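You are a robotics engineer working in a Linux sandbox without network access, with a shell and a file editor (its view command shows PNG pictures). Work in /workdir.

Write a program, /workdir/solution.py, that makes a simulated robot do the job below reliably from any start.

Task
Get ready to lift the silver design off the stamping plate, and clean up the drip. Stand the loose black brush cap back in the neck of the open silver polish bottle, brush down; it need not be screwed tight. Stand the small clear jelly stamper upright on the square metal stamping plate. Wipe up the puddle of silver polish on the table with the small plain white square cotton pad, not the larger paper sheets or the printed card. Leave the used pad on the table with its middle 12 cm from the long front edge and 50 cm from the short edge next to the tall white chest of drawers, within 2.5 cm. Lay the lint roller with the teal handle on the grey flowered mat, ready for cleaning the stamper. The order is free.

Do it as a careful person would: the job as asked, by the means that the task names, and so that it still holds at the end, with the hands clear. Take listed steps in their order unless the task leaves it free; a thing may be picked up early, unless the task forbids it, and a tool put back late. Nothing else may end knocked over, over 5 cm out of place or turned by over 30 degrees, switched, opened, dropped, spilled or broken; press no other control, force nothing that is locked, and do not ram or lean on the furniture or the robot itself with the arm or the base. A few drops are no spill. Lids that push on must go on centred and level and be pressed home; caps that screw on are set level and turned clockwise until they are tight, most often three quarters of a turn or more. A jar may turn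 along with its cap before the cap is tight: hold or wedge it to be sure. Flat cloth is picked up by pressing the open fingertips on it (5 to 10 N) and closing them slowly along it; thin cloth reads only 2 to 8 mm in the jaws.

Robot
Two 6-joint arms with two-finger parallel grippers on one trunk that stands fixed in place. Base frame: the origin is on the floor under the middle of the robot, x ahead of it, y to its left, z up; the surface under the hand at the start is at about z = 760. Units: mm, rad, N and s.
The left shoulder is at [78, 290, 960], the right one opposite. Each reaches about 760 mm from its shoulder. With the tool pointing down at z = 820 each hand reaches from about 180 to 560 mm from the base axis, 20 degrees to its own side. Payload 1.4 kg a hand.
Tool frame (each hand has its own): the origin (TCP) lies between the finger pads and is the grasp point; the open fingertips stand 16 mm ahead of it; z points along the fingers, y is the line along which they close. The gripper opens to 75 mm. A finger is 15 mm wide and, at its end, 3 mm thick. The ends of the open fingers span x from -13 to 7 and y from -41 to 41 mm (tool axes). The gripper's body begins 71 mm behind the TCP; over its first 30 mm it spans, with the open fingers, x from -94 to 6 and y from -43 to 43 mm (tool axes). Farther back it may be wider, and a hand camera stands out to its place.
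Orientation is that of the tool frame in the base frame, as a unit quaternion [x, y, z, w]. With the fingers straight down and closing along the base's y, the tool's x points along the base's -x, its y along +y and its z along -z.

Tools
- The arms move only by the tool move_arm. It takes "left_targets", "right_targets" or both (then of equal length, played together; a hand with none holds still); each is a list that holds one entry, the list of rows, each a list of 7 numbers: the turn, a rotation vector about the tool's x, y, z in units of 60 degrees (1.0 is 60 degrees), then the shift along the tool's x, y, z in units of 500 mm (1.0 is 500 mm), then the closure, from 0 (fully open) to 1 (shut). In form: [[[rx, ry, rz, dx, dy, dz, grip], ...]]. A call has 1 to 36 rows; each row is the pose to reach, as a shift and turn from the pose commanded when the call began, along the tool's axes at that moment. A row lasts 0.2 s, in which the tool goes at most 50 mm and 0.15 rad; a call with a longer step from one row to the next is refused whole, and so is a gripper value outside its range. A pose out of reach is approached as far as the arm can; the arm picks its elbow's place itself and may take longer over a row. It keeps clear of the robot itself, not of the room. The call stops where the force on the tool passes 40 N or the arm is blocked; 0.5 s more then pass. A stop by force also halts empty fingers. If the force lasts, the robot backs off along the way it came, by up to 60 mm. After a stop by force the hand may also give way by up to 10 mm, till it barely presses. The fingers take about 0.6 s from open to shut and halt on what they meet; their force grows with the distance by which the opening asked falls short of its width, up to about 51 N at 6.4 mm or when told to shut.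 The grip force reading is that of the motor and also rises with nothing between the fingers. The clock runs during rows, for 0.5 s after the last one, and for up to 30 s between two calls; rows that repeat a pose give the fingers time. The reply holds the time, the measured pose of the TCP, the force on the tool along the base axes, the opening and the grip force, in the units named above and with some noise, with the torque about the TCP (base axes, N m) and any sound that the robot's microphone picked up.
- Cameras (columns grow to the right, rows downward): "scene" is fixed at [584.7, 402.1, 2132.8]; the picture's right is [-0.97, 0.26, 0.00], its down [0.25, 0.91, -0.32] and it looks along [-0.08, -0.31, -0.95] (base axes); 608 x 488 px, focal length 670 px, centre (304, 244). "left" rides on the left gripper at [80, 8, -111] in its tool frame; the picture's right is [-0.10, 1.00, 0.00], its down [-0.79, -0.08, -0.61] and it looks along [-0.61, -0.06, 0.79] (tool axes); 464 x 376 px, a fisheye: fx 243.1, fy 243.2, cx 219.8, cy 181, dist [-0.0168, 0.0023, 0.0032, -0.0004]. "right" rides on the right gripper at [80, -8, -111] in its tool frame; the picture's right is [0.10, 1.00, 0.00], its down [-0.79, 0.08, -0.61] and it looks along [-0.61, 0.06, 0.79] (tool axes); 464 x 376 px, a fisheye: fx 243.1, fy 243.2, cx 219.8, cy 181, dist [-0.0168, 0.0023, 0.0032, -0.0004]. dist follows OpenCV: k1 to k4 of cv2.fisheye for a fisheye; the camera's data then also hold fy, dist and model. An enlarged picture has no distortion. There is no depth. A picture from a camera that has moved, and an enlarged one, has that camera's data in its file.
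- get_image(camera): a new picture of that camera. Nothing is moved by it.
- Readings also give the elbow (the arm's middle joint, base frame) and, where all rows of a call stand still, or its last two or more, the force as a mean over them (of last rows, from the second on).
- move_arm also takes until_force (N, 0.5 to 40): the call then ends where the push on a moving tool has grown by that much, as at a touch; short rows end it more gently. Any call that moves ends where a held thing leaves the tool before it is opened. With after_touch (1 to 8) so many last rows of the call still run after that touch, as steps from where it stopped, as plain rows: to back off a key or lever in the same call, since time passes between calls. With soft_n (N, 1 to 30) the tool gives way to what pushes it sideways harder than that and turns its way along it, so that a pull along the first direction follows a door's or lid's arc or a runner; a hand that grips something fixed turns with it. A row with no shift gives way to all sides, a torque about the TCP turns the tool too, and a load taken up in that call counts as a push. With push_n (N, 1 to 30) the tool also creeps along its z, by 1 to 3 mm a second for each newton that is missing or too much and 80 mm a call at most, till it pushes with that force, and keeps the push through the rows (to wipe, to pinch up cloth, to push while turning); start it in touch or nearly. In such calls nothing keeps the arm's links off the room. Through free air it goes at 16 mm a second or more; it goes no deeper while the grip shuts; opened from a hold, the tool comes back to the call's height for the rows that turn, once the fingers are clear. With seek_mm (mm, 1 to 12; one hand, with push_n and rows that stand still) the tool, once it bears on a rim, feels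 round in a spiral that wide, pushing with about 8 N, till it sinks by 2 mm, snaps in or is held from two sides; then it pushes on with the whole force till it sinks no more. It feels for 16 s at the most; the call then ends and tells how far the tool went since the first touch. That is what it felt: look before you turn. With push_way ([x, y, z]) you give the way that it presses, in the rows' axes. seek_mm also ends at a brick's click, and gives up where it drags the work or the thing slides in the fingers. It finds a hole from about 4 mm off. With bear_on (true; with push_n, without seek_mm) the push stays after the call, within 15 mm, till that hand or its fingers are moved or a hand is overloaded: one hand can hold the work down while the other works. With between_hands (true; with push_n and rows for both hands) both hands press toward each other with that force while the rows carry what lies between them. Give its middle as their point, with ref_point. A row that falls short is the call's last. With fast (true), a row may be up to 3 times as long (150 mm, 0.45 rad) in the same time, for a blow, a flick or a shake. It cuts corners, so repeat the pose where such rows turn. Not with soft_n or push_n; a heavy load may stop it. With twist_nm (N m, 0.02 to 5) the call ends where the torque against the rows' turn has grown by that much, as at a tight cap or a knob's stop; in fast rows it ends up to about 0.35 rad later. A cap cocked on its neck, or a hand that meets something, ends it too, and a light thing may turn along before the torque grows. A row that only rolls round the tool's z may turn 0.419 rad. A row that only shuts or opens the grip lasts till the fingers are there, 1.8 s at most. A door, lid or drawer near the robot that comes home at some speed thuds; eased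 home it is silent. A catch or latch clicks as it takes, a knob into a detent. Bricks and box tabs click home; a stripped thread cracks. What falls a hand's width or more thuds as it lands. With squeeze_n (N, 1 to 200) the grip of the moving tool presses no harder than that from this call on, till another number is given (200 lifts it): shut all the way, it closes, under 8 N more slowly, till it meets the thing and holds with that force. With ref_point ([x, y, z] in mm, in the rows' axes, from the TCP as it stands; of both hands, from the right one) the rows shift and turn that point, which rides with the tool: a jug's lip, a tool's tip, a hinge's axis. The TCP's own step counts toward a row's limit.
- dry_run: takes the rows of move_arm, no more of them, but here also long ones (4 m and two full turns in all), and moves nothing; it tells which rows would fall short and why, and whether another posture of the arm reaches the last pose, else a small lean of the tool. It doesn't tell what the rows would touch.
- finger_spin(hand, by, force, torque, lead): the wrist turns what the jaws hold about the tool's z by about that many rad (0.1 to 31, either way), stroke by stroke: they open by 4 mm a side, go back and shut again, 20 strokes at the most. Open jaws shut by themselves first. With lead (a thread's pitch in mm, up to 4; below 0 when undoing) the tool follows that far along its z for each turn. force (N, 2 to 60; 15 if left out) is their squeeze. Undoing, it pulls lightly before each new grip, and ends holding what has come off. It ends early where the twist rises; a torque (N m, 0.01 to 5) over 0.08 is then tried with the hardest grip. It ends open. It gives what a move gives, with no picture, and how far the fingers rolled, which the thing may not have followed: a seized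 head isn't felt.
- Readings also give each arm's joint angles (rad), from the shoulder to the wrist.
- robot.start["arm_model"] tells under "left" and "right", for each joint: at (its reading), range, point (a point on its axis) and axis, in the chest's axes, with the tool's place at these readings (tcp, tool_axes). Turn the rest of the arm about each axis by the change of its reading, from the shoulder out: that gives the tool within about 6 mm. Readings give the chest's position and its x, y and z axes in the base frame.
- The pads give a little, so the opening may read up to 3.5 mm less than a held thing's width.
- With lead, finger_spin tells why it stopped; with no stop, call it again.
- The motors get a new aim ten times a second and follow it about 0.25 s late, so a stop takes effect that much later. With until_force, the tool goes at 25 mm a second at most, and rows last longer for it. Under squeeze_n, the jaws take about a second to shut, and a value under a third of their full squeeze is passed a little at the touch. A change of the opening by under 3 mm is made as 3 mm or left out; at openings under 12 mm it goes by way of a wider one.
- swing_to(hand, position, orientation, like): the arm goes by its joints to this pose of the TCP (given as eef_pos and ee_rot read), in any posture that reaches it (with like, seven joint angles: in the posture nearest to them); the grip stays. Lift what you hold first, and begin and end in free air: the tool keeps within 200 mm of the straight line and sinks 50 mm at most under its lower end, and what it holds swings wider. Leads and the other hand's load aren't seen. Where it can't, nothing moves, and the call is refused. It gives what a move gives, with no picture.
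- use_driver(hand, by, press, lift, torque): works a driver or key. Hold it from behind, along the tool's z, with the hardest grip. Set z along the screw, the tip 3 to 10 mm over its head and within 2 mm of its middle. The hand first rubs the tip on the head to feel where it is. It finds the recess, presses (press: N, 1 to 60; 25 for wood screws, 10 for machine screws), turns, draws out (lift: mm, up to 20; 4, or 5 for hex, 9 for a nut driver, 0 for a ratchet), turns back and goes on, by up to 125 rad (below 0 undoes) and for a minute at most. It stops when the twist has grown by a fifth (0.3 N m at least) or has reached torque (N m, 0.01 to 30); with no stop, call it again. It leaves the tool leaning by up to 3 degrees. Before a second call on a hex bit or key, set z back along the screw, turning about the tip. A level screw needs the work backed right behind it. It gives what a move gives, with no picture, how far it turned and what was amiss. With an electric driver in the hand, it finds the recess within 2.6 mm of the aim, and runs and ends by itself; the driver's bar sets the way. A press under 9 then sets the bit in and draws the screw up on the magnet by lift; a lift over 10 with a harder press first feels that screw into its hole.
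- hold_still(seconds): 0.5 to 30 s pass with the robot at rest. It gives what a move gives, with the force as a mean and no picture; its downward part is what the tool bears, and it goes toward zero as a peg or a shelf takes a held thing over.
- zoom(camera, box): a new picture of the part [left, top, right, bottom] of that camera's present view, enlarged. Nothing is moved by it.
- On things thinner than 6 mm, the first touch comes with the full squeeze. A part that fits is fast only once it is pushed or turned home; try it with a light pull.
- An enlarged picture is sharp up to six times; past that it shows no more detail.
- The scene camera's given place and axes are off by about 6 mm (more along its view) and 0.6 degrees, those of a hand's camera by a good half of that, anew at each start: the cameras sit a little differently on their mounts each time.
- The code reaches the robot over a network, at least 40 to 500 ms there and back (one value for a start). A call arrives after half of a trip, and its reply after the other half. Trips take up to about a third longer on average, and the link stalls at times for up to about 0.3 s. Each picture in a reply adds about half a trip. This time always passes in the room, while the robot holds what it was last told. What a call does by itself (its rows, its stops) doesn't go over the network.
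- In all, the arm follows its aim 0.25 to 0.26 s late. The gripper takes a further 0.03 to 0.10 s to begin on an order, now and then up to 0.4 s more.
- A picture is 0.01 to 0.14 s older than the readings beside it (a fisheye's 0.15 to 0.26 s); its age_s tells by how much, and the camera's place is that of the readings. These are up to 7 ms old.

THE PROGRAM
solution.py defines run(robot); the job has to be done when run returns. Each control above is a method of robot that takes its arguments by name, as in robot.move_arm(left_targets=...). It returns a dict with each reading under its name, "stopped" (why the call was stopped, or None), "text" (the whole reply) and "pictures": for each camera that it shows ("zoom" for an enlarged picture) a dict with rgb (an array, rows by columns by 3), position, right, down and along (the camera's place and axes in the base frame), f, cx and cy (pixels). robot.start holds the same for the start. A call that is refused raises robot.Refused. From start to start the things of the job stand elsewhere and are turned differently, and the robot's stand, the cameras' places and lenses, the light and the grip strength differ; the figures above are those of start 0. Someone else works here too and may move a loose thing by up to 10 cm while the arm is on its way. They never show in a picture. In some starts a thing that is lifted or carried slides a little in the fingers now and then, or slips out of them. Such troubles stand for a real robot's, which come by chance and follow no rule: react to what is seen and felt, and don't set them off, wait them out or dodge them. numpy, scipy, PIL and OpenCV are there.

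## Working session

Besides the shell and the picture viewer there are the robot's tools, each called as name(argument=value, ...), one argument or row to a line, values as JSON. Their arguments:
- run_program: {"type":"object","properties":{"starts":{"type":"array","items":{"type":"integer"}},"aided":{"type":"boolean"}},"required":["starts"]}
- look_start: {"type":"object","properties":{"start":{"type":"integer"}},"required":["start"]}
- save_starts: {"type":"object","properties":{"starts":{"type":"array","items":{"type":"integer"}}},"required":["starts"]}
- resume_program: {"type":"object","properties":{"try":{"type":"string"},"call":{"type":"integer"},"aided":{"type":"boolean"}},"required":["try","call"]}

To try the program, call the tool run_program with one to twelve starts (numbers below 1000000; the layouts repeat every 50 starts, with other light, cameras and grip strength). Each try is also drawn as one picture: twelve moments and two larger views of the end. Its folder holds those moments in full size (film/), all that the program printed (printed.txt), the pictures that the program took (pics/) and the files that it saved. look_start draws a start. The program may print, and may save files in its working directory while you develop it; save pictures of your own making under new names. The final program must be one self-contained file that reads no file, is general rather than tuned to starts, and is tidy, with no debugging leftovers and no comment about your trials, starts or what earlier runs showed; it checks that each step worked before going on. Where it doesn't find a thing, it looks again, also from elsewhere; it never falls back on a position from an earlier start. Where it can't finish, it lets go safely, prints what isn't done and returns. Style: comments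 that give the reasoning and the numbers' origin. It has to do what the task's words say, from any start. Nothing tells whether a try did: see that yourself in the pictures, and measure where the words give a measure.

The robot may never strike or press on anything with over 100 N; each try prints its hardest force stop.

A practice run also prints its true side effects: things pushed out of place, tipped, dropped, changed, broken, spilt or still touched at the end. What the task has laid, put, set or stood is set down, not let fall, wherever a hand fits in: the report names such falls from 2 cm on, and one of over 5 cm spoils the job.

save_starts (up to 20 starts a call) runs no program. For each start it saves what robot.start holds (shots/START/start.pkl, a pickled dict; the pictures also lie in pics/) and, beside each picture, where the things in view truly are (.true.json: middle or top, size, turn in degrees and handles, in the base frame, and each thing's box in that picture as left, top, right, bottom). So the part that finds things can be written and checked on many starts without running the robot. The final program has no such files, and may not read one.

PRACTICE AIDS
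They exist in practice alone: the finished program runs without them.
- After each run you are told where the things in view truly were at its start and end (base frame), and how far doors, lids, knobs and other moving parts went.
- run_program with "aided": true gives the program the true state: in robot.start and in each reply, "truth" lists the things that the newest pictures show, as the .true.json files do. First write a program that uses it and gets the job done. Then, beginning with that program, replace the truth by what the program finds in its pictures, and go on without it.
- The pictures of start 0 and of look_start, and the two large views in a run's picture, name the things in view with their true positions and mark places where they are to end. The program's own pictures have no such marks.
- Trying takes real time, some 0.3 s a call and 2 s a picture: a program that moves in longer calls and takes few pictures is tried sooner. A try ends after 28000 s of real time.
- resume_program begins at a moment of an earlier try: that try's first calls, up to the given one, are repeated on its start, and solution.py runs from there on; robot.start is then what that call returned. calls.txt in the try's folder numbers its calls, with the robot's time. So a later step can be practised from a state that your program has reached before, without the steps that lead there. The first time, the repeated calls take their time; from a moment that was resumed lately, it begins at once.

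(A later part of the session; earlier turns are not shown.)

```bash
cd /workdir && cat src/e_things.py; cat t74.py
```

```text
# ---------------------------------------------------------------- the things' shapes

def lifted(x, z):
    return np.stack([x[..., 0], x[..., 1], z + 0 * x[..., 0]], -1)


class Shape:
    """A kind of thing, known by its outline. Its place is x, y and, unless it is round, a heading.

    The least scores lie between those of the real thing and of the best look-alike on this table.
    """

    headings = ()

    def __init__(self, name, least, least_close):
        self.name, self.least, self.least_close = name, least, least_close

    def blocks(self, x):
        return []

    def fit(self, view, x, reach, edges=None):
        """The place within reach mm of x that fits a view best, and its score."""
        size = np.linalg.norm(lifted(x, MAT_Z) - view.C) / view.f[0]  # mm a pixel
        scale = np.array([1, 1, 1 / self.radius])[:len(x)]
        coarse = max(0.8, reach / 8)
        for blur, step, halvings in ((max(coarse / size, 1.2), coarse, 0), (1.3, coarse / 2, 2)):
            seen = edges or Edges(view, blur)
            x, score = search(lambda x: seen.score(self.lines(x, view.C)), x,
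                              np.minimum(reach, [99, 99, 6 * step][:len(x)]) * scale, step * scale, halvings)
            reach = 2 * step
        return x, score

    def find(self, plan, count=8, expected=None):
        """The likeliest places in a plan, with their scores, the best first.

        Where a hand has just left the thing, a fainter outline will do: the soaked pad is as dull
        as the table, and the plate's pattern shines through the stamper.
        """
        best, which = np.full_like(plan.relief, -9), np.zeros(plan.relief.shape, np.uint8)
        for index, scan in enumerate(self.scans(plan)):
            which[scan > best] = index
            best = np.maximum(best, scan)
        cue = self.cue(plan)
        if expected is not None:
            cue += self.least / 2 * (plan.map(lambda p: np.linalg.norm(p[..., :2] - expected[:2], axis=-1)) < 15)
        scores, found = best + cue, []
        for _ in range(count):
            row, column = k = np.unravel_index(scores.argmax(), scores.shape)
            cv2.circle(scores, (int(column), int(row)), int(6 / plan.step), -9.0, -1)
            start = np.append(plan.points[k][:2], self.headings[which[k]:][:1])
            x, score = self.fit(plan.view, start, 0.8, plan)
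            found.append((x, self.judge(plan, x, score + cue[k])))
        return sorted(found, key=lambda f: -f[1])

    def scans(self, plan):
        return (plan.scan(self.lines(np.array([0, 0, angle]), 1e4 * UP)) for angle in self.headings)

    def cue(self, plan):
        """A map of what speaks against a place apart from its outline; 0 where nothing does."""
        return np.zeros_like(plan.relief)

    def judge(self, plan, x, score):
        return score


class Upright(Shape):
    """A round thing that stands; its rings are (radius, z)."""

    def __init__(self, name, least, least_close, rings, tiers):
        super().__init__(name, least, least_close)
        self.rings, self.tiers = rings, tiers
        self.radius = max(radius for radius, _ in rings)

    def blocks(self, x):
        return [block(x, radius, top) for radius, top in self.tiers]

    def lines(self, x, eye):
        return [arc(lifted(x, z), UP, radius, eye) for radius, z in self.rings]

    def scans(self, plan):
        return [np.mean([plan.scan([ring]) for ring in self.lines(np.zeros(2), np.array([1.0, 0, 1e4]))], 0)]


class Stamper(Upright):
    WAIST = np.interp(np.linspace(0, 5, 21), range(6), [14.7, 14.2, 13.8, 14.2, 15.1, 15.9])[:, None]

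    def lines(self, x, eye):
        """A hand camera looks at it slantwise, and so also sees its waist."""
        waist = flanks(lifted(x, 766.0), lifted(x, 796.0), self.WAIST, eye, len(self.WAIST))
        return super().lines(x, eye) + waist * bool(eye[2] < 1500)

    def cue(self, plan):
        """Its rings are faint, but its head is milky: nothing in it is as dark as the bare mat."""
        darkest = cv2.erode(plan.blurred(plan.relief, 1.0), disc(10 / plan.step))
        return plan.overhead(np.clip(darkest, 0, 0.2), 812.0) - 0.2


class Glass(Shape):
    """The open bottle as a hand camera sees it, slantwise; arcs are (radius, z, first and last angle, points)."""

    radius = 13.75

    def __init__(self, least_close, arcs):
        super().__init__("the open bottle", None, least_close)
        self.arcs = arcs

    def lines(self, x, eye):
        return [arc(lifted(x, z), UP, radius, eye, *span) for radius, z, *span in self.arcs]


class UnderCap(Glass):
    """What the cap and the fingers leave in sight of it: arcs that face the picture's lower edge."""

    def __init__(self, view):
        super().__init__(0.29, [(5.9, 805.7, -1.1, 1.1, 9), (5.9, 798.2, -1.1, 1.1, 9), (12.1, 789.5, -1, 1, 21),
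                                (13.5, 761.7, -1, 1, 17)])
        self.down = at_height(view.R[:, 1], 0)

    def lines(self, x, eye):
        return super().lines(x, eye + 300 * self.down)


class Square(Shape):
    headings = np.radians(np.arange(0, 90, 3.0))

    def __init__(self, name, least, least_close, side, z):
        super().__init__(name, least, least_close)
        self.radius, self.z = side / 2, z

    def lines(self, x, eye):
        out = [heading(x[..., 2] + k * np.pi / 2)[..., None, :] * self.radius for k in range(5)]
        middle = lifted(x, self.z)[..., None, :]
        return [middle + out[k] + np.linspace(-0.9, 0.9, 21)[:, None] * out[k + 1] for k in range(4)]


class Plate(Square):
    def cue(self, plan):
        """A sheet's corner has two of its sides, but is plain; the plate is etched all over, or mirrors a lamp."""
        detail = np.abs(plan.blurred(plan.relief, 0.4) - plan.blurred(plan.relief, 1.0))
        detail += plan.view.rgb.min(2) > 1.15 * np.percentile(plan.view.rgb.min(2), 94)  # whiter than paper
        busy = np.minimum(plan.blurred(np.minimum(detail, 0.04), 3) / 0.02, 1)
        return 0.8 * (plan.blurred(busy, 12) - 1)

    def judge(self, plan, x, score):
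        """It may be as grey as the mat; still its tint differs by 2 per cent along all four sides."""
        middle, rgb = lifted(x, self.z), plan.blurred(plan.view.rgb, 0.6)
        sides = np.array(self.lines(x, plan.view.C)) - middle
        inside, outside = (np.percentile(plan.view.sample(middle + k * sides, rgb), 25, axis=1) for k in (0.92, 1.1))
        step = np.log((inside + 12) / (outside + 12))
        step -= 0.9 * step.mean(1, keepdims=True)  # shadows and the mat's flowers make steps of brightness
        return score - 0.25 * max(1 - np.linalg.norm(step, axis=1).min() / 0.02, 0)


CAP_RADIUS, CAP_LENGTH, BRUSH_END = 8.15, 32.0, 61.0  # the last counts from the cap's top


def cap_lines(top, axis, eye):
    """The outline of the cap and its stem; axis points from its top to the brush."""
    mouth = top + CAP_LENGTH * axis
    return [*flanks(top, mouth, CAP_RADIUS, eye, 17), arc(top + 0.8 * axis, axis, 8.0, eye, 1.2, 5.08, 11),
            arc(mouth, axis, CAP_RADIUS, eye, -1.3, 1.3, 11), *flanks(mouth + 3 * axis, mouth + 16 * axis, 2.0, eye, 6)]


class LyingCap(Shape):
    """Its place is that of the middle of its body, which is black and has no pattern."""

    headings = np.radians(np.arange(0, 360, 6.0))
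    radius, z = CAP_LENGTH / 2, MAT_Z + 9

    def lines(self, x, eye):
        axis = heading(x[..., 2])
        return cap_lines(lifted(x, self.z) - self.radius * axis, axis, eye)

    def blocks(self, x):
        return [block(x, 0, self.z + CAP_RADIUS, (self.radius, CAP_RADIUS))]

    def cue(self, plan):
        dark = plan.blurred(plan.relief < -0.35, 4)
        return plan.overhead(np.minimum(dark, 0.6), self.z) - 0.6

    def judge(self, plan, x, score):
        along = plan.along(grid(lifted(x, self.z + 3), (13, 6), 1.0, x[2]).transpose(1, 0, 2))
        return score + along.mean() + 2 * np.minimum(along, 0).mean()  # its shading runs lengthwise

    def stem(self, plan, x):
        """Over 1.5 where a bright strip with two clear edges goes on from the body; elsewhere mostly under 0.7."""
        strip = grid(lifted(x, self.z) + 25 * heading(x[2]), (7, 4), 0.5, x[2]).transpose(1, 0, 2)
        edges = plan.along(strip).mean(1)
        bright = np.percentile(plan.view.sample(strip, plan.relief), 15, axis=1)
        return edges[:8].max() + edges[9:].max() + bright[4:13].max()

    def find(self, plan, count=8, expected=None):
        """Its body fits either way round, so the stem decides."""
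        found = [(way, score + 0.1 * self.stem(plan, way))
                 for x, score in super().find(plan, count, expected) for way in (x, x + [0, 0, np.pi])]
        return sorted(found, key=lambda f: -f[1])


class Roller(Shape):
    """Its heading points from the handle to the roll; its place is where the two meet."""

    radius, z = 106.5, TABLE_Z + 23
    ROLL_RADIUS, ROLL_END = 23.0, 103.0
    HANDLE = ((-104, 7.0), (-88, 11.0), (-60, 10.4), (-14, 7.6))  # place along it, radius

    def lines(self, x, eye):
        middle, axis = lifted(x, self.z), heading(x[..., 2])
        side = unit(np.cross(axis, eye - middle))[..., None, :]
        places = np.linspace(-104, -14, 25)[:, None]
        spine = middle[..., None, :] + places * axis[..., None, :]
        radii = np.interp(places, *zip(*self.HANDLE))
        ends = [middle + s * axis for s in (2.0, self.ROLL_END)]
        return [spine + radii * side, spine - radii * side, arc(middle - 106 * axis, axis, 5.5, eye, 1.6, 4.7, 5),
                *flanks(*ends, self.ROLL_RADIUS, eye, 13),
                *(arc(end, axis, self.ROLL_RADIUS, eye, -1.3, 1.3, 15) for end in ends)]

    def blocks(self, x):
        return [block(x, 0, self.z + 23, (56, self.ROLL_RADIUS), 50), block(x, 0, self.z + 11, (53, 11), -53)]

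    def find(self, plan, count=8, expected=None):
        """Tries each long teal patch as the handle, either way round."""
        hue, saturation, _ = cv2.split(cv2.cvtColor(cv2.GaussianBlur(plan.view.rgb, (0, 0), 1), cv2.COLOR_RGB2HSV))
        teal = plan.overhead(np.uint8((np.abs(hue - 94.0) < 14) & (saturation > 75)), self.z)
        labels, count = ndimage.label(broad(teal, 3 / plan.step))
        found = []
        for label in range(1, count + 1):
            xy = np.float64(plan.points[labels == label][:, :2])
            _, spread, (along, _) = np.linalg.svd(xy - xy.mean(0), full_matrices=False)
            length, width = np.sqrt(12 / len(xy)) * spread
            if 70 < length < 135 and 12 < width < 32:
                for axis in (along, -along):
                    start = xy.mean(0) + axis * ((xy - xy.mean(0)) @ axis).min() + self.radius * axis
                    found.append(self.fit(plan.view, np.append(start, np.arctan2(axis[1], axis[0])), 8))
        return sorted(found, key=lambda f: -f[1])


NECK_Z, SEATED_Z = 808.5, 834.2  # the bottle's rim, and the top of the cap in its place
STRAIGHT = 6.0  # the cap's top is nearer than this to the bottle's axis only in its place
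RIM, BODY = [(4.125, NECK_Z), (5.625, NECK_Z)], [(12.75, 787), (13.75, 762.25)]
# The rim, the thread, the lower end of the bore, the polish, the shoulder and the foot.
NECK = Glass(0.33, RIM + [(5.9, 805.7, -2.2, 2.2, 24), (4.0, 797.4, 1.9, 4.4, 14), (12.1, 789.5),
                          (13.6, 791.5, 1.4, 4.9, 19), (13.5, 761.7, -1.2, 1.2, 17)])
BOTTLE = Upright("the open bottle", 0.42, 0.3, RIM + BODY, [(14, 795), (7, NECK_Z)])
CAPPED = Upright("the capped bottle", 0.42, 0.3, [(8.0, SEATED_Z - 0.8)] + BODY, [(14, 795), (8.2, SEATED_Z)])
STAMPER = Stamper("the stamper", 0.22, 0.23, [(14.9, 761.5), (16.7, 799.5), (16.6, 804.25), (13.1, 816)], [(17, 819)])
NAIL_STAND = Upright("a nail stand", 0.42, 0.3, [(15.85, 762), (11.25, 762)], [(17, 796)])
PLATE = Plate("the plate", 0.28, 0.18, 59.4, MAT_Z + 1)
PAD = Square("the cotton pad", 0.6, 0.12, 55, TABLE_Z + 2)
CAP = LyingCap("the brush cap", 0.68, 0.25)
ROLLER = Roller("the lint roller", 0.55, 0.25)
import sys,dev,numpy as np
np.set_printoptions(precision=1,suppress=True,linewidth=200)
run=sys.argv[1];a,b=map(int,sys.argv[2:4]);C=dev.calls(run)
for n in range(a,b):
    name,kw,r=C[n]
    if name=='move_arm':
        side='left' if 'left_targets' in kw else 'right'
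        rows=np.array(kw[side+'_targets'][0])
        from scipy.spatial.transform import Rotation as Ro
        R=Ro.from_quat(C[n-1][2].get(side+'_ee_rot',r[side+'_ee_rot'])).as_matrix()
        print(n,len(rows),'cmd',R@rows[-1,3:6]*500,'pos',np.array(r[side+'_eef_pos']),'F',r[side+'_contact_force'],np.round(np.delete(r[side+'_joint angles'],2),2).tolist(),{k:v for k,v in kw.items() if 'targets' not in k},r['stopped'] or '')
```

```bash
cd /workdir && cat > t123.py <<'EOF'
"true camera/TCP poses of hand pictures of a plain run: run a b"
import sys,glob,json,os,numpy as np,dev
from PIL import Image
np.set_printoptions(precision=1,suppress=True,linewidth=200)
M=dev.load()
run=sys.argv[1];a,b=map(int,sys.argv[2:4])
def load(f):
    d=json.load(open(f));d['rgb']=np.array(Image.open(f[:-5]+'.png').convert('RGB'));return d
fs=sorted(glob.glob(f'runs/{run}/pics/*.json'))
num=lambda f:int(os.path.basename(f).split('_')[0])
class Fake:
    start={'pictures':{'scene':load([f for f in fs if 'scene' in f][0])}}
    def __init__(s,first): s.fs=[f for f in fs if num(f)>=first]
    def get_image(s,camera): return {'pictures':{'scene':load(s.fs.pop(0))}}
    def zoom(s,camera,box): return {'pictures':{'zoom':load(s.fs.pop(0))}}
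sc=[num(f) for f in fs if 'scene' in f]
r=Fake(sc[1]);c,yaw=M.find_mat(M.SceneCamera(r,0.).picture(),np.array([600,0,M.MAT_Z]),84)
facing=-yaw;mat=M.Mat(M.SceneCamera(Fake(sc[2]),facing),M.turn(2,facing)@c)
print('facing',np.degrees(facing),mat.centre)
T=M.turn(2,facing)
for f in fs:
    if a<=num(f)<=b and ('left' in f or 'right' in f):
        side='left' if 'left' in f else 'right'
        v=M.View(load(f));v=v.placed(T@v.C,T@v.R)
        w=mat.locate(v,36)
        s=1 if side=='left' else -1
        m=np.array([80,8*s,-111.]);A=np.array([[-.1*s,1,0],[-.79,-.08*s,-.61],[-.61,-.06*s,.79]]).T
        tcp=lambda v:(v.C-v.R@A.T@m,v.R@A.T)
        p,R=tcp(v)
        line=f'{num(f)} read cam {v.C} tcp {p} lean {np.degrees(np.arccos(-R[2,2])):.1f}'
        if w is not None:
            p,R=tcp(w);line+=f' | true cam {w.C} tcp {p} lean {np.degrees(np.arccos(-R[2,2])):.1f} az {np.degrees(np.arctan2(R[1,2],R[0,2])):.0f}'
        print(line)
EOF
python t123.py 074_start249 249 352
```

```text
facing -0.0 [596.5  95.7 761. ]
249 read cam [577.6 219.  861.9] tcp [713.9 210.3 850.5] lean 49.4 | true cam [561.5 216.4 867.4] tcp [698.2 207.3 869.5] lean 55.0 az -1
253 read cam [590.5 219.1 834.6] tcp [726.8 210.8 823.4] lean 49.5 | true cam [571.8 215.8 840.2] tcp [708.5 206.8 842.4] lean 55.0 az -1
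257 read cam [600.8 220.8 811.1] tcp [737.2 212.8 800.7] lean 49.8 | true cam [577.2 218.3 816.7] tcp [713.9 209.6 819.6] lean 55.3 az -1
260 read cam [604.3 220.3 794.7] tcp [740.9 212.3 787. ] lean 50.9 | true cam [580.  218.  801.7] tcp [716.6 209.4 807.2] lean 56.4 az -1
264 read cam [606.5 219.3 792.6] tcp [743.2 211.1 787. ] lean 51.8 | true cam [582.6 217.7 799.7] tcp [719.1 209.  807.3] lean 57.3 az -1
267 read cam [606.3 219.4 785.5] tcp [742.9 211.3 778.9] lean 51.4 | true cam [582.4 217.7 792.6] tcp [719.  209.1 799.2] lean 56.9 az -1
270 read cam [603.9 219.4 783.1] tcp [740.5 211.2 775.8] lean 51.1 | true cam [580.6 218.  790.1] tcp [717.2 209.4 795.9] lean 56.6 az -1
273 read cam [605.8 219.1 784.5] tcp [742.4 210.8 776.7] lean 50.9 | true cam [580.8 218.  791.4] tcp [717.4 209.4 796.8] lean 56.4 az -1
276 read cam [604.9 218.3 783.6] tcp [741.4 209.1 776.4] lean 51.1 | true cam [580.9 218.  790.5] tcp [717.4 208.6 796.4] lean 56.6 az -1
281 read cam [453.1 147.6 812.6] tcp [587.3 122.7 800.9] lean 49.3 | true cam [441.4 141.8 819.4] tcp [576.  116.1 820.9] lean 54.8 az -7
283 read cam [453.2 147.5 812.7] tcp [587.4 122.6 801. ] lean 49.3 | true cam [441.6 141.7 819.5] tcp [576.2 116.1 821.1] lean 54.8 az -7
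286 read cam [466.  141.3 810.2] tcp [600.4 116.  801.1] lean 50.4 | true cam [454.8 136.3 817.1] tcp [589.3 110.7 821.4] lean 55.9 az -8
290 read cam [464.6 141.2 797.9] tcp [598.8 115.9 786.2] lean 49.3 | true cam [454.2 136.4 804.3] tcp [588.8 110.8 806.1] lean 54.9 az -7
293 read cam [464.3 141.5 797.5] tcp [598.4 116.1 785.4] lean 49.1 | true cam [453.7 136.5 803.9] tcp [588.3 110.9 805.3] lean 54.7 az -7
297 read cam [461.7 141.7 791.5] tcp [595.6 116.3 777.2] lean 48.3 | true cam [451.5 136.9 797.9] tcp [586.1 111.3 797. ] lean 53.8 az -7
318 read cam [461.8 163.6 917.7] tcp [580.  124.7 860.4] lean 29.5 | true cam [450.  158.3 918. ] tcp [573.  117.6 873.5] lean 35.2 az -15
322 read cam [467.9 161.  883.2] tcp [586.3 122.  826.3] lean 29.7 | true cam [456.2 156.  883.7] tcp [579.4 115.3 839.6] lean 35.4 az -15
326 read cam [472.1 158.9 858.4] tcp [590.4 119.9 801.3] lean 29.6 | true cam [460.7 154.4 859.1] tcp [583.8 113.7 814.7] lean 35.3 az -15
329 read cam [474.1 157.7 851.3] tcp [592.5 118.6 794.5] lean 29.7 | true cam [462.8 153.6 851.9] tcp [586.  112.9 807.9] lean 35.4 az -15
332 read cam [475.3 157.1 843.8] tcp [593.7 117.9 786.9] lean 29.7 | true cam [464.  153.1 844.2] tcp [587.2 112.4 800.1] lean 35.4 az -15
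336 read cam [476.4 156.8 843.4] tcp [595.1 117.5 787.4] lean 30.1 | true cam [465.5 152.4 844.3] tcp [589.  111.6 801.1] lean 35.8 az -15
340 read cam [413.  140.2 866.5] tcp [535.4 118.3 808.9] lean 29.4 | true cam [402.  134.2 867. ] tcp [529.2 110.4 821.9] lean 35.0 az -7
342 read cam [413.  140.2 866.5] tcp [535.4 118.3 808.9] lean 29.4 | true cam [402.  134.2 867. ] tcp [529.2 110.4 822. ] lean 35.0 az -7
345 read cam [418.  137.9 865.1] tcp [540.8 115.8 808.5] lean 29.9 | true cam [406.5 132.2 866. ] tcp [534.1 108.1 822.1] lean 35.5 az -7
349 read cam [421.  135.8 853.8] tcp [544.1 113.5 798. ] lean 30.2 | true cam [410.2 130.4 854.8] tcp [538.  106.3 811.8] lean 35.9 az -7
352 read cam [420.8 136.  846.2] tcp [543.3 114.  788.8] lean 29.5 | true cam [410.  130.5 846.9] tcp [537.3 106.5 802.3] lean 35.2 az -7
```

```bash
cd /workdir && cat > solution.py <<'EOF'
def run(robot):
    print(robot.start["text"][:900])
    robot.get_image(camera="scene")
    robot.get_image(camera="left")
EOF
```

```text
(no output)
```

resume_program(
  try="074_start249",
  call=247,
)

```text
start 249: the program ran to its end; ended at 301 s after 2 calls; force stops 0; side effects: stamper is still touched; picture: runs/075_start249/film.png
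truly, at the start (base frame, mm): polish brush cap middle [591.0, 85.0, 770.0], turned 32.0 degrees; silver stamping polish middle [520.0, 116.0, 785.0], turned 53.0 degrees; jelly stamper middle [719.0, 210.0, 784.0], turned -82.0 degrees; penguin stamping plate middle [589.0, 112.0, 762.0], turned 126.0 degrees; cotton pad middle [350.0, -50.0, 761.0], its own corners [[319.0, -27.0, 761.0], [327.0, -81.0, 761.0], [381.0, -73.0, 761.0], [373.0, -19.0, 761.0]], 100% lying open; table front strip top [305.0, 100.0, 760.0], turned -90.0 degrees; lint roller middle [275.0, 304.0, 783.0], turned 33.0 degrees; flowered work mat middle [598.0, 100.0, 761.0], turned -90.0 degrees; sticky roll middle [318.0, 332.0, 783.0], turned to -0.0 degrees (shut 0.0, open 360.0); practice nail on the grey stand middle [483.0, 215.0, 778.0], turned -78.0 degrees; practice nail on the white stand middle [490.0, 270.0, 778.0], turned -95.0 degrees; polish brush cap middle [505.0, -155.0, 798.0], turned -115.0 degrees; practice nail on the pink stand middle [500.0, 355.0, 777.0], turned -86.0 degrees; blue stamping polish middle [505.0, -155.0, 783.0], turned -115.0 degrees; practice nail on the black stand middle [550.0, 275.0, 778.0], turned -104.0 degrees; polish brush cap middle [515.0, -215.0, 798.0], turned -101.0 degrees
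truly, at the end (base frame, mm): polish brush cap middle [518.0, 117.0, 804.0], turned 52.0 degrees; silver stamping polish middle [518.0, 117.0, 785.0], turned 53.0 degrees; jelly stamper middle [711.0, 211.0, 803.0], turned -82.0 degrees; penguin stamping plate middle [591.0, 110.0, 762.0], turned 127.0 degrees; cotton pad middle [350.0, -50.0, 761.0], its own corners [[319.0, -27.0, 761.0], [327.0, -81.0, 761.0], [381.0, -73.0, 761.0], [373.0, -19.0, 761.0]], 100% lying open; table front strip top [305.0, 100.0, 760.0], turned -90.0 degrees; lint roller middle [275.0, 304.0, 783.0], turned 33.0 degrees; flowered work mat middle [598.0, 100.0, 761.0], turned -90.0 degrees; jelly stamper head middle [712.0, 211.0, 831.0], slid to -0.0 (shut 0.0, open 4.0); polish brush cap middle [878.0, 200.0, 810.0], turned -110.0 degrees; nail polish bottle middle [878.0, 200.0, 795.0], turned -110.0 degrees; polish brush cap middle [879.0, 145.0, 810.0], turned -73.0 degrees; nail polish bottle middle [879.0, 145.0, 795.0], turned -73.0 degrees; polish brush cap middle [878.0, 90.0, 810.0], turned -76.0 degrees; nail polish bottle middle [878.0, 90.0, 795.0], turned -76.0 degrees; dryer fan middle [798.0, 400.0, 838.0], turned to 0.0 degrees (shut 0.0, open 360.0)
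truly, parts that move: sticky roll turns from 0 (shut) to 360 (open) degrees: -0 at the start, -0 to -0 on the way, -0 at the end; jelly stamper head slides from 0 (shut) to 4 (open) mm: -0 at the start, -0 to -0 on the way, -0 at the end; dryer fan turns from 0 (shut) to 360 (open) degrees: 0 at the start, 0 to 0 on the way, 0 at the end
time: 300.4
left_eef_pos: [731.3, 210.5, 801.3]
left_ee_rot: [0.002, 0.907, -0.005, 0.421]
left_contact_force: [8.6, -1.9, -1.6]
left_torque: [0.0, 0.09, 0.02]
left_width: 32.0
left_grip_force: 16.1
left_joint angles: [0.152, 1.297, 0.0, 0.679, 0.302, 1.676, 0.099]
left_elbow: [331.1, 259.0, 1030.8]
right_eef_pos: [129.4, -489.1, 1004.1]
right_ee_rot: [0.573, 0.82, -0.004, -0.002]
right_contact_force: [0.6, 0.6, 0.4]
right_torque: [0.01, -0.01, -0.01]
right_width: 75.0
right_grip_force: 0.1
right_joint angles: [-1.213, -0.098, 0.0, 1.822, 1.417, 1.58, 0.007]
right_elbow: [57.9, -295.1, 1223.2]
left joints allow a turn about the tool's z of: [2.094, -1.92]
chest position: [-0.2, 0.1, 960.0]
chest axes: [[1.0, 0.0, 0.0], [0.0, 1.0, 0.0], [0.0, 0.0, 1.0]]
```

```bash
cd /workdir && cat > solution.py <<'EOF'
import numpy as np
from scipy.spatial.transform import Rotation as Ro
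def run(robot):
    r=robot.start
    p0=np.array(r['left_eef_pos']);R0=Ro.from_quat(r['left_ee_rot']).as_matrix()
    def go(ds):
        rows=[[0,0,0,*(R0.T@d/500),1.0] for d in ds]
        r=robot.move_arm(left_targets=[rows]);print(r['left_eef_pos'],r['left_contact_force'],r['stopped'])
    go(np.linspace(0,1,6)[1:,None]*[-15,0,50.])
    go(np.linspace(0,1,9)[1:,None]*[-129,-88,0.])
    robot.hold_still(seconds=1)
    robot.get_image(camera="scene")
    robot.get_image(camera="left")
EOF
```

```text
(no output)
```

resume_program(
  try="074_start249",
  call=247,
)

```text
start 249: the program ran to its end; ended at 306 s after 5 calls; force stops 0; side effects: stamper is still touched; picture: runs/076_start249/film.png
truly, at the start (base frame, mm): polish brush cap middle [591.0, 85.0, 770.0], turned 32.0 degrees; silver stamping polish middle [520.0, 116.0, 785.0], turned 53.0 degrees; jelly stamper middle [719.0, 210.0, 784.0], turned -82.0 degrees; penguin stamping plate middle [589.0, 112.0, 762.0], turned 126.0 degrees; cotton pad middle [350.0, -50.0, 761.0], its own corners [[319.0, -27.0, 761.0], [327.0, -81.0, 761.0], [381.0, -73.0, 761.0], [373.0, -19.0, 761.0]], 100% lying open; table front strip top [305.0, 100.0, 760.0], turned -90.0 degrees; lint roller middle [275.0, 304.0, 783.0], turned 33.0 degrees; flowered work mat middle [598.0, 100.0, 761.0], turned -90.0 degrees; sticky roll middle [318.0, 332.0, 783.0], turned to -0.0 degrees (shut 0.0, open 360.0); practice nail on the grey stand middle [483.0, 215.0, 778.0], turned -78.0 degrees; practice nail on the white stand middle [490.0, 270.0, 778.0], turned -95.0 degrees; polish brush cap middle [505.0, -155.0, 798.0], turned -115.0 degrees; practice nail on the pink stand middle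 [500.0, 355.0, 777.0], turned -86.0 degrees; blue stamping polish middle [505.0, -155.0, 783.0], turned -115.0 degrees; practice nail on the black stand middle [550.0, 275.0, 778.0], turned -104.0 degrees; polish brush cap middle [515.0, -215.0, 798.0], turned -101.0 degrees
truly, at the end (base frame, mm): polish brush cap middle [518.0, 117.0, 804.0], turned 52.0 degrees; silver stamping polish middle [518.0, 117.0, 785.0], turned 53.0 degrees; jelly stamper middle [577.0, 123.0, 859.0], turned -82.0 degrees; penguin stamping plate middle [591.0, 110.0, 762.0], turned 127.0 degrees; cotton pad middle [350.0, -50.0, 761.0], its own corners [[319.0, -27.0, 761.0], [327.0, -81.0, 761.0], [381.0, -73.0, 761.0], [373.0, -19.0, 761.0]], 100% lying open; table front strip top [305.0, 100.0, 760.0], turned -90.0 degrees; lint roller middle [275.0, 304.0, 783.0], turned 33.0 degrees; flowered work mat middle [598.0, 100.0, 761.0], turned -90.0 degrees; jelly stamper head middle [578.0, 123.0, 887.0], slid to -0.0 (shut 0.0, open 4.0); scraper card middle [599.0, 11.0, 762.0], turned -93.0 degrees; practice nail on the grey stand middle [483.0, 215.0, 778.0], turned -78.0 degrees; paper towel middle [652.0, -4.0, 762.0], its own corners [[590.0, 40.0, 762.0], [631.0, -78.0, 762.0], [715.0, -48.0, 762.0], [674.0, 69.0, 762.0]], 100% lying open; practice nail on the black stand middle [550.0, 275.0, 778.0], turned -104.0 degrees; practice nail on the white stand middle [490.0, 270.0, 778.0], turned -95.0 degrees; practice nail on the green stand middle [560.0, 355.0, 777.0], turned -77.0 degrees; practice nail on the pink stand middle [500.0, 355.0, 777.0], turned -86.0 degrees
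truly, parts that move: sticky roll turns from 0 (shut) to 360 (open) degrees: -0 at the start, -0 to -0 on the way, -0 at the end; jelly stamper head slides from 0 (shut) to 4 (open) mm: -0 at the start, -0 to -0 on the way, -0 at the end; dryer fan turns from 0 (shut) to 360 (open) degrees: 0 at the start, 0 to 0 on the way, 0 at the end; dryer power key slides from 0 (shut) to 2 (open) mm: -0 at the start, -0 to -0 on the way, -0 at the end
[716.7, 211.3, 848.5] [-2.7, 0.8, -1.4] None
[586.3, 126.3, 852.6] [7.0, -2.3, -1.8] None
```

```bash
cd /workdir && cat > t124_tail.py <<'EOF'


def run(robot):
    np.set_printoptions(precision=2, suppress=True, linewidth=200)
    import json
    robot.start["pictures"] = robot.get_image(camera="left")["pictures"]
    arm = Arm(robot, "left")
    arm.closure = 1.0
    p, R = arm.aim
    print("start", p, arm.joints())
    arm.aim = p + 10 * UP, R
    d = json.load(open("/workdir/runs/074_start249/pics/281_left.json"))
    R1 = np.array([d["right"], d["down"], d["along"]]).T @ arm.mount[1].T
    p1 = np.array(d["position"]) - R1 @ arm.mount[0]
    q0, q1 = arm.inverse(p + 6 * UP, R)[0], arm.inverse(p1 + 4 * UP, R1)[0]
    print(q0, q1, p1)
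    rows = arm.rows(arm.feasible([q0, q1]), 25)
    for k in range(0, len(rows), 2):
        arm.play(rows[k:k + 2])
        print(k, "aim", arm.aim[0], "read", arm.forward(arm.joints())[0], "lag", arm.joints() - arm.inverse(*arm.aim)[0], arm.reply["left_contact_force"])
        robot.get_image(camera="left")
    robot.get_image(camera="scene")
EOF
cat solution_074.py t124_tail.py > solution.py
```

```text
(no output)
```

resume_program(
  try="074_start249",
  call=247,
)

```text
start 249: the program ran to its end; ended at 307 s after 12 calls; force stops 0; side effects: stamper is still touched; picture: runs/077_start249/film.png
truly, at the start (base frame, mm): polish brush cap middle [591.0, 85.0, 770.0], turned 32.0 degrees; silver stamping polish middle [520.0, 116.0, 785.0], turned 53.0 degrees; jelly stamper middle [719.0, 210.0, 784.0], turned -82.0 degrees; penguin stamping plate middle [589.0, 112.0, 762.0], turned 126.0 degrees; cotton pad middle [350.0, -50.0, 761.0], its own corners [[319.0, -27.0, 761.0], [327.0, -81.0, 761.0], [381.0, -73.0, 761.0], [373.0, -19.0, 761.0]], 100% lying open; table front strip top [305.0, 100.0, 760.0], turned -90.0 degrees; lint roller middle [275.0, 304.0, 783.0], turned 33.0 degrees; flowered work mat middle [598.0, 100.0, 761.0], turned -90.0 degrees; sticky roll middle [318.0, 332.0, 783.0], turned to -0.0 degrees (shut 0.0, open 360.0); practice nail on the grey stand middle [483.0, 215.0, 778.0], turned -78.0 degrees; practice nail on the white stand middle [490.0, 270.0, 778.0], turned -95.0 degrees; polish brush cap middle [505.0, -155.0, 798.0], turned -115.0 degrees; practice nail on the pink stand middle [500.0, 355.0, 777.0], turned -86.0 degrees; blue stamping polish middle [505.0, -155.0, 783.0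], turned -115.0 degrees; practice nail on the black stand middle [550.0, 275.0, 778.0], turned -104.0 degrees; polish brush cap middle [515.0, -215.0, 798.0], turned -101.0 degrees
truly, at the end (base frame, mm): polish brush cap middle [518.0, 117.0, 804.0], turned 52.0 degrees; silver stamping polish middle [518.0, 117.0, 785.0], turned 53.0 degrees; jelly stamper middle [582.0, 122.0, 805.0], turned -89.0 degrees; penguin stamping plate middle [591.0, 110.0, 762.0], turned 127.0 degrees; cotton pad middle [350.0, -50.0, 761.0], its own corners [[319.0, -27.0, 761.0], [327.0, -81.0, 761.0], [381.0, -73.0, 761.0], [373.0, -19.0, 761.0]], 100% lying open; table front strip top [305.0, 100.0, 760.0], turned -90.0 degrees; lint roller middle [275.0, 304.0, 783.0], turned 33.0 degrees; flowered work mat middle [598.0, 100.0, 761.0], turned -90.0 degrees; jelly stamper head middle [583.0, 121.0, 834.0], slid to -0.0 (shut 0.0, open 4.0); scraper card middle [599.0, 11.0, 762.0], turned -93.0 degrees; practice nail on the grey stand middle [483.0, 215.0, 778.0], turned -78.0 degrees; paper towel middle [652.0, -4.0, 762.0], its own corners [[590.0, 40.0, 762.0], [631.0, -78.0, 762.0], [715.0, -48.0, 762.0], [674.0, 69.0, 762.0]], 100% lying open; practice nail on the black stand middle [550.0, 275.0, 778.0], turned -104.0 degrees; practice nail on the white stand middle [490.0, 270.0, 778.0], turned -95.0 degrees; practice nail on the green stand middle [560.0, 355.0, 777.0], turned -77.0 degrees; practice nail on the pink stand middle [500.0, 355.0, 777.0], turned -86.0 degrees
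truly, parts that move: sticky roll turns from 0 (shut) to 360 (open) degrees: -0 at the start, -0 to -0 on the way, -0 at the end; jelly stamper head slides from 0 (shut) to 4 (open) mm: -0 at the start, -0 to -0 on the way, -0 at the end; dryer fan turns from 0 (shut) to 360 (open) degrees: 0 at the start, 0 to 0 on the way, 0 at the end
start [731.04 210.5  800.83] [0.15 1.3  0.68 0.3  1.68 0.1 ]
[0.15 1.29 0.67 0.32 1.68 0.1 ] [ 0.37  0.77  1.68 -0.15  1.77  0.15] [587.28 121.42 803.48]
0 aim [721.5  196.77 807.46] read [724.22 199.3  801.29] lag [-0.01  0.02 -0.   -0.02 -0.   -0.  ] [4.9, -1.0, -1.8]
2 aim [697.12 171.58 808.34] read [696.01 173.04 797.85] lag [-0.    0.02  0.   -0.01 -0.   -0.  ] [-3.9, 0.5, -1.2]
4 aim [666.13 150.14 808.66] read [665.34 151.41 799.14] lag [-0.    0.02  0.01 -0.02  0.   -0.01] [9.6, -2.3, -3.5]
6 aim [629.24 133.2  808.38] read [630.14 136.01 799.71] lag [-0.    0.02  0.   -0.02 -0.   -0.01] [8.6, -2.6, -2.8]
8 aim [587.28 121.42 807.47] read [589.9  123.48 798.79] lag [-0.01  0.03 -0.01 -0.02 -0.   -0.01] [7.6, -2.8, -3.6]
```

```bash
cd /workdir && python - <<'EOF'
s=open('t124_tail.py').read()
a=s.index('    rows = arm.rows');b=s.index('    robot.get_image(camera="scene")')
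s=s[:a]+'    arm.swing([q0, q1], step=25)\n    print(arm.reply["text"][:300])\n    robot.hold_still(seconds=0.5)\n    robot.get_image(camera="left")\n'+s[b:]
open('solution.py','w').write(open('solution_074.py').read()+s)
EOF
```

```text
(no output)
```

resume_program(
  try="074_start249",
  call=247,
)

```text
start 249: the program ran to its end; ended at 305 s after 5 calls; force stops 0; side effects: stamper is still touched; picture: runs/078_start249/film.png
truly, at the start (base frame, mm): polish brush cap middle [591.0, 85.0, 770.0], turned 32.0 degrees; silver stamping polish middle [520.0, 116.0, 785.0], turned 53.0 degrees; jelly stamper middle [719.0, 210.0, 784.0], turned -82.0 degrees; penguin stamping plate middle [589.0, 112.0, 762.0], turned 126.0 degrees; cotton pad middle [350.0, -50.0, 761.0], its own corners [[319.0, -27.0, 761.0], [327.0, -81.0, 761.0], [381.0, -73.0, 761.0], [373.0, -19.0, 761.0]], 100% lying open; table front strip top [305.0, 100.0, 760.0], turned -90.0 degrees; lint roller middle [275.0, 304.0, 783.0], turned 33.0 degrees; flowered work mat middle [598.0, 100.0, 761.0], turned -90.0 degrees; sticky roll middle [318.0, 332.0, 783.0], turned to -0.0 degrees (shut 0.0, open 360.0); practice nail on the grey stand middle [483.0, 215.0, 778.0], turned -78.0 degrees; practice nail on the white stand middle [490.0, 270.0, 778.0], turned -95.0 degrees; polish brush cap middle [505.0, -155.0, 798.0], turned -115.0 degrees; practice nail on the pink stand middle [500.0, 355.0, 777.0], turned -86.0 degrees; blue stamping polish middle [505.0, -155.0, 783.0], turned -115.0 degrees; practice nail on the black stand middle [550.0, 275.0, 778.0], turned -104.0 degrees; polish brush cap middle [515.0, -215.0, 798.0], turned -101.0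 degrees
truly, at the end (base frame, mm): polish brush cap middle [518.0, 117.0, 804.0], turned 51.0 degrees; silver stamping polish middle [518.0, 117.0, 785.0], turned 53.0 degrees; jelly stamper middle [578.0, 120.0, 805.0], turned -89.0 degrees; penguin stamping plate middle [559.0, 97.0, 762.0], turned 137.0 degrees; cotton pad middle [350.0, -50.0, 761.0], its own corners [[319.0, -27.0, 761.0], [327.0, -81.0, 761.0], [381.0, -73.0, 761.0], [373.0, -19.0, 761.0]], 100% lying open; table front strip top [305.0, 100.0, 760.0], turned -90.0 degrees; lint roller middle [275.0, 304.0, 783.0], turned 33.0 degrees; flowered work mat middle [598.0, 100.0, 761.0], turned -90.0 degrees; jelly stamper head middle [579.0, 119.0, 834.0], slid to -0.0 (shut 0.0, open 4.0); scraper card middle [599.0, 11.0, 762.0], turned -93.0 degrees; practice nail on the grey stand middle [483.0, 215.0, 778.0], turned -78.0 degrees; paper towel middle [652.0, -4.0, 762.0], its own corners [[590.0, 40.0, 762.0], [631.0, -78.0, 762.0], [715.0, -48.0, 762.0], [674.0, 69.0, 762.0]], 100% lying open; practice nail on the black stand middle [550.0, 275.0, 778.0], turned -104.0 degrees; practice nail on the white stand middle [490.0, 270.0, 778.0], turned -95.0 degrees; practice nail on the green stand middle [560.0, 355.0, 777.0], turned -77.0 degrees; practice nail on the pink stand middle [500.0, 355.0, 777.0], turned -86.0 degrees
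truly, parts that move: sticky roll turns from 0 (shut) to 360 (open) degrees: -0 at the start, -0 to -0 on the way, -0 at the end; jelly stamper head slides from 0 (shut) to 4 (open) mm: -0 at the start, -0 to -0 on the way, -0 at the end; dryer fan turns from 0 (shut) to 360 (open) degrees: 0 at the start, 0 to 0 on the way, 0 at the end
start [731.04 210.5  800.83] [0.15 1.3  0.68 0.3  1.68 0.1 ]
[0.15 1.29 0.67 0.32 1.68 0.1 ] [ 0.37  0.77  1.68 -0.15  1.77  0.15] [587.28 121.42 803.48]
time: 304.2
left_eef_pos: [587.0, 123.6, 798.4]
left_ee_rot: [0.061, 0.906, -0.019, 0.418]
left_contact_force: [-2.7, 0.6, -1.0]
left_torque: [-0.01, -0.03, 0.01]
left_width: 32.0
left_grip_force: 16.0
left_joint angles: [0.37, 0.792, 0.0, 1.689, -0.187, 1.765, 0.147]
left_elbow: [254.0, 225.0, 1146
```

```bash
cd /workdir && python - <<'EOF'
s=open('t124_tail.py').read()
a=s.index('    rows = arm.rows');b=s.index('    robot.get_image(camera="scene")')
s=s[:a]+'    arm.swing([q0, q1], step=12)\n    print(arm.reply["left_eef_pos"])\n'+s[b:]
s=s.replace('p + 6 * UP','p - 2 * UP').replace('p1 + 4 * UP','p1 - 6 * UP')
open('solution.py','w').write(open('solution_074.py').read()+s)
EOF
```

```text
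(no output)
```

resume_program(
  try="074_start249",
  call=247,
)

```text
start 249: the program ran to its end; ended at 306 s after 3 calls; force stops 0; side effects: stamper is still touched; picture: runs/079_start249/film.png
truly, at the start (base frame, mm): polish brush cap middle [591.0, 85.0, 770.0], turned 32.0 degrees; silver stamping polish middle [520.0, 116.0, 785.0], turned 53.0 degrees; jelly stamper middle [719.0, 210.0, 784.0], turned -82.0 degrees; penguin stamping plate middle [589.0, 112.0, 762.0], turned 126.0 degrees; cotton pad middle [350.0, -50.0, 761.0], its own corners [[319.0, -27.0, 761.0], [327.0, -81.0, 761.0], [381.0, -73.0, 761.0], [373.0, -19.0, 761.0]], 100% lying open; table front strip top [305.0, 100.0, 760.0], turned -90.0 degrees; lint roller middle [275.0, 304.0, 783.0], turned 33.0 degrees; flowered work mat middle [598.0, 100.0, 761.0], turned -90.0 degrees; sticky roll middle [318.0, 332.0, 783.0], turned to -0.0 degrees (shut 0.0, open 360.0); practice nail on the grey stand middle [483.0, 215.0, 778.0], turned -78.0 degrees; practice nail on the white stand middle [490.0, 270.0, 778.0], turned -95.0 degrees; polish brush cap middle [505.0, -155.0, 798.0], turned -115.0 degrees; practice nail on the pink stand middle [500.0, 355.0, 777.0], turned -86.0 degrees; blue stamping polish middle [505.0, -155.0, 783.0], turned -115.0 degrees; practice nail on the black stand middle [550.0, 275.0, 778.0], turned -104.0 degrees; polish brush cap middle [515.0, -215.0, 798.0], turned -101.0 degrees
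truly, at the end (base frame, mm): jelly stamper middle [579.0, 119.0, 796.0], turned -86.0 degrees; penguin stamping plate middle [591.0, 110.0, 762.0], turned 127.0 degrees; cotton pad middle [350.0, -50.0, 761.0], its own corners [[319.0, -27.0, 761.0], [327.0, -81.0, 761.0], [381.0, -73.0, 761.0], [373.0, -19.0, 761.0]], 100% lying open; table front strip top [305.0, 100.0, 760.0], turned -90.0 degrees; lint roller middle [275.0, 304.0, 783.0], turned 33.0 degrees; flowered work mat middle [598.0, 100.0, 761.0], turned -90.0 degrees; jelly stamper head middle [579.0, 119.0, 825.0], slid to -0.0 (shut 0.0, open 4.0); scraper card middle [599.0, 11.0, 762.0], turned -93.0 degrees; practice nail on the grey stand middle [483.0, 215.0, 778.0], turned -78.0 degrees; paper towel middle [652.0, -4.0, 762.0], its own corners [[590.0, 40.0, 762.0], [631.0, -78.0, 762.0], [715.0, -48.0, 762.0], [674.0, 69.0, 762.0]], 100% lying open; practice nail on the black stand middle [550.0, 275.0, 778.0], turned -104.0 degrees; practice nail on the white stand middle [490.0, 270.0, 778.0], turned -95.0 degrees; practice nail on the green stand middle [560.0, 355.0, 777.0], turned -77.0 degrees; practice nail on the pink stand middle [500.0, 355.0, 777.0], turned -86.0 degrees; polish brush cap middle [575.0, -160.0, 798.0], turned -87.0 degrees; black stamping polish middle [575.0, -160.0, 783.0], turned -87.0 degrees
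truly, parts that move: sticky roll turns from 0 (shut) to 360 (open) degrees: -0 at the start, -0 to -0 on the way, -0 at the end; jelly stamper head slides from 0 (shut) to 4 (open) mm: -0 at the start, -0 to -0 on the way, -0 at the end; dryer fan turns from 0 (shut) to 360 (open) degrees: 0 at the start, 0 to 0 on the way, 0 at the end
start [731.04 210.5  800.83] [0.15 1.3  0.68 0.3  1.68 0.1 ]
[0.15 1.3  0.68 0.3  1.68 0.1 ] [ 0.37  0.8   1.68 -0.18  1.77  0.15] [587.28 121.42 803.48]
[589.6, 122.3, 790.4]
```

```bash
cd /workdir && cp solution_074.py solution.py && cat > t125.py <<'EOF'
"Roller.find on the last survey of a plain run"
import sys,glob,json,os,numpy as np,dev,cv2
from PIL import Image
from scipy import ndimage
np.set_printoptions(precision=2,suppress=True,linewidth=200)
M=dev.load()
def load(f):
    d=json.load(open(f));d['rgb']=np.array(Image.open(f[:-5]+'.png').convert('RGB'));return d
num=lambda f:int(os.path.basename(f).split('_')[0])
def last_survey(run,which=-1):
    fs=sorted(glob.glob(f'runs/{run}/pics/*.json'),key=num)
    sc=[num(f) for f in fs if 'scene' in f]
    facing=0
    class Fake:
        start={'pictures':{'scene':load([f for f in fs if 'scene' in f][0])}}
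        def go(s,first): s.fs=[f for f in fs if num(f)>=first];return s
        def get_image(s,camera): return {'pictures':{'scene':load(s.fs.pop(0))}}
        def zoom(s,camera,box): return {'pictures':{'zoom':load(s.fs.pop(0))}}
    r=Fake().go(sc[1]);c,yaw=M.find_mat(M.SceneCamera(r,0.).picture(),np.array([600,0,M.MAT_Z]),84)
    facing=-yaw;mat=M.Mat(M.SceneCamera(r.go(sc[2]),facing),M.turn(2,facing)@c)
    nz=lambda n:sum(1 for f in fs if n<num(f)<=n+10 and 'zoom' in f)
    sv=[n for n in sc if nz(n)>=10]
    r.go(sv[which])
    return M.Survey(mat,M.robot_stand(facing),{},[])
if __name__=='__main__':
    S=last_survey(sys.argv[1]);plan=S.wide;R=M.ROLLER
    print({k.name:v for k,v in S.places.items()})
    hue,sat,_=cv2.split(cv2.cvtColor(cv2.GaussianBlur(plan.view.rgb,(0,0),1),cv2.COLOR_RGB2HSV))
    teal=plan.overhead(np.uint8((np.abs(hue-94.0)<14)&(sat>75)),R.z)
    labels,count=ndimage.label(M.broad(teal,3/plan.step))
    for l in range(1,count+1):
        xy=np.float64(plan.points[labels==l][:,:2]);_,sp,_=np.linalg.svd(xy-xy.mean(0),full_matrices=False)
        print(l,xy.mean(0),np.sqrt(12/len(xy))*sp)
    print(R.find(plan))
    Image.fromarray(np.hstack([plan.view.rgb.astype(np.uint8),np.dstack([teal*255]*3).astype(np.uint8)])).save('v/a.png')
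EOF
python t125.py 074_start246; cat runs/074_start246/printed.txt
```

```text
{'the plate': array([544.  ,  59.74,   0.64]), 'the stamper': array([542.7 ,  60.74]), 'the cotton pad': array([136.52, 421.02,   0.  ])}
1 [ 121.07 -377.33] [49.87 23.16]
2 [ 134.78 -301.42] [87.96 54.85]
3 [ 106.92 -324.28] [6.15 5.12]
4 [ 136.59 -237.6 ] [72.11 26.73]
5 [ 132.34 -110.62] [145.67  59.57]
6 [115.6  -20.71] [26.37 18.26]
7 [134.71 147.47] [315.45  60.79]
8 [125.62 326.51] [38.13 33.63]
9 [130.9  405.23] [88.21 55.43]
10 [ 137.03 -198.31] [67.38 22.2 ]
11 [ 113.59 -346.93] [7.09 6.06]
12 [ 129.11 -386.3 ] [13.28  5.77]
13 [152.01 549.1 ] [44.51 27.19]
14 [ 136.92 -360.28] [6.15 5.12]
15 [ 140.19 -397.12] [8.23 6.98]
16 [ 155.24 -387.42] [25.99 18.06]
17 [ 147.04 -374.32] [8.3  6.56]
18 [153.81 346.82] [31.23 19.17]
19 [ 153.37 -359.11] [16.31  9.22]
20 [155.42 329.72] [6.29 6.05]
21 [158.29 370.91] [13.22 10.46]
22 [ 160.09 -316.71] [8.77 7.18]
23 [168.92 501.22] [6.97 5.48]
24 [193.9  539.16] [69.88 22.63]
25 [ 480.29 -110.38] [155.2   86.65]
26 [424.49  61.35] [35.24 16.58]
27 [419.46 222.81] [92.37 23.64]
28 [430.92 170.72] [6.15 5.12]
29 [542.28 190.97] [242.78  78.69]
30 [471.9 242.9] [53.63 26.6 ]
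31 [462.92 198.72] [6.15 5.12]
32 [ 468.92 -215.04] [7.02 6.82]
33 [468.59 193.36] [7.09 6.06]
34 [502.23 308.4 ] [21.83  9.68]
35 [510.91 476.12] [20.93  6.75]
36 [ 525.23 -200.14] [8.73 7.  ]
37 [ 540.98 -224.17] [7.87 6.49]
38 [ 636.57 -120.05] [149.8   76.79]
39 [558.28 -83.13] [11.63  9.76]
40 [572.73 203.41] [7.42 6.7 ]
41 [668.47 215.37] [66.03 43.38]
42 [641.92 158.72] [6.15 5.12]
43 [660.22 162.66] [50.17 26.51]
44 [672.47 100.65] [26.7  12.38]
45 [667.05 122.62] [14.99  8.09]
46 [667.15  74.52] [8.02 6.09]
47 [677.67 -16.8 ] [20.97 15.01]
48 [673.09  61.34] [10.62  8.29]
49 [680.06 131.78] [24.03 14.24]
50 [674.92  26.72] [8.   5.42]
51 [682.14  60.85] [61.49 10.58]
52 [676.92 -96.28] [6.15 5.12]
53 [679.99  10.9 ] [16.12  7.86]
54 [683.04 154.84] [14.05  8.28]
55 [715.53 351.27] [101.66  37.63]
56 [723.92 562.22] [6.97 5.48]
[(array([412.46, 147.57,  -1.67]), np.float32(0.2627133)), (array([427.86, 279.97,   1.45]), np.float32(0.123740196)), (array([ 181.37, -197.74,    0.65]), np.float32(0.06554388)), (array([  81.36, -279.22,   -2.44]), np.float32(0.058542173))]
Could not lay the lint roller on the mat this time: the lint roller is nowhere to be seen
Could not lay the lint roller on the mat this time: the lint roller is nowhere to be seen
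Could not lay the lint roller on the mat this time: the lint roller is nowhere to be seen
Could not lay the lint roller on the mat this time: the lint roller is nowhere to be seen
Could not lay the lint roller on the mat this time: the lint roller is nowhere to be seen
Not done: lay the lint roller on the mat
```

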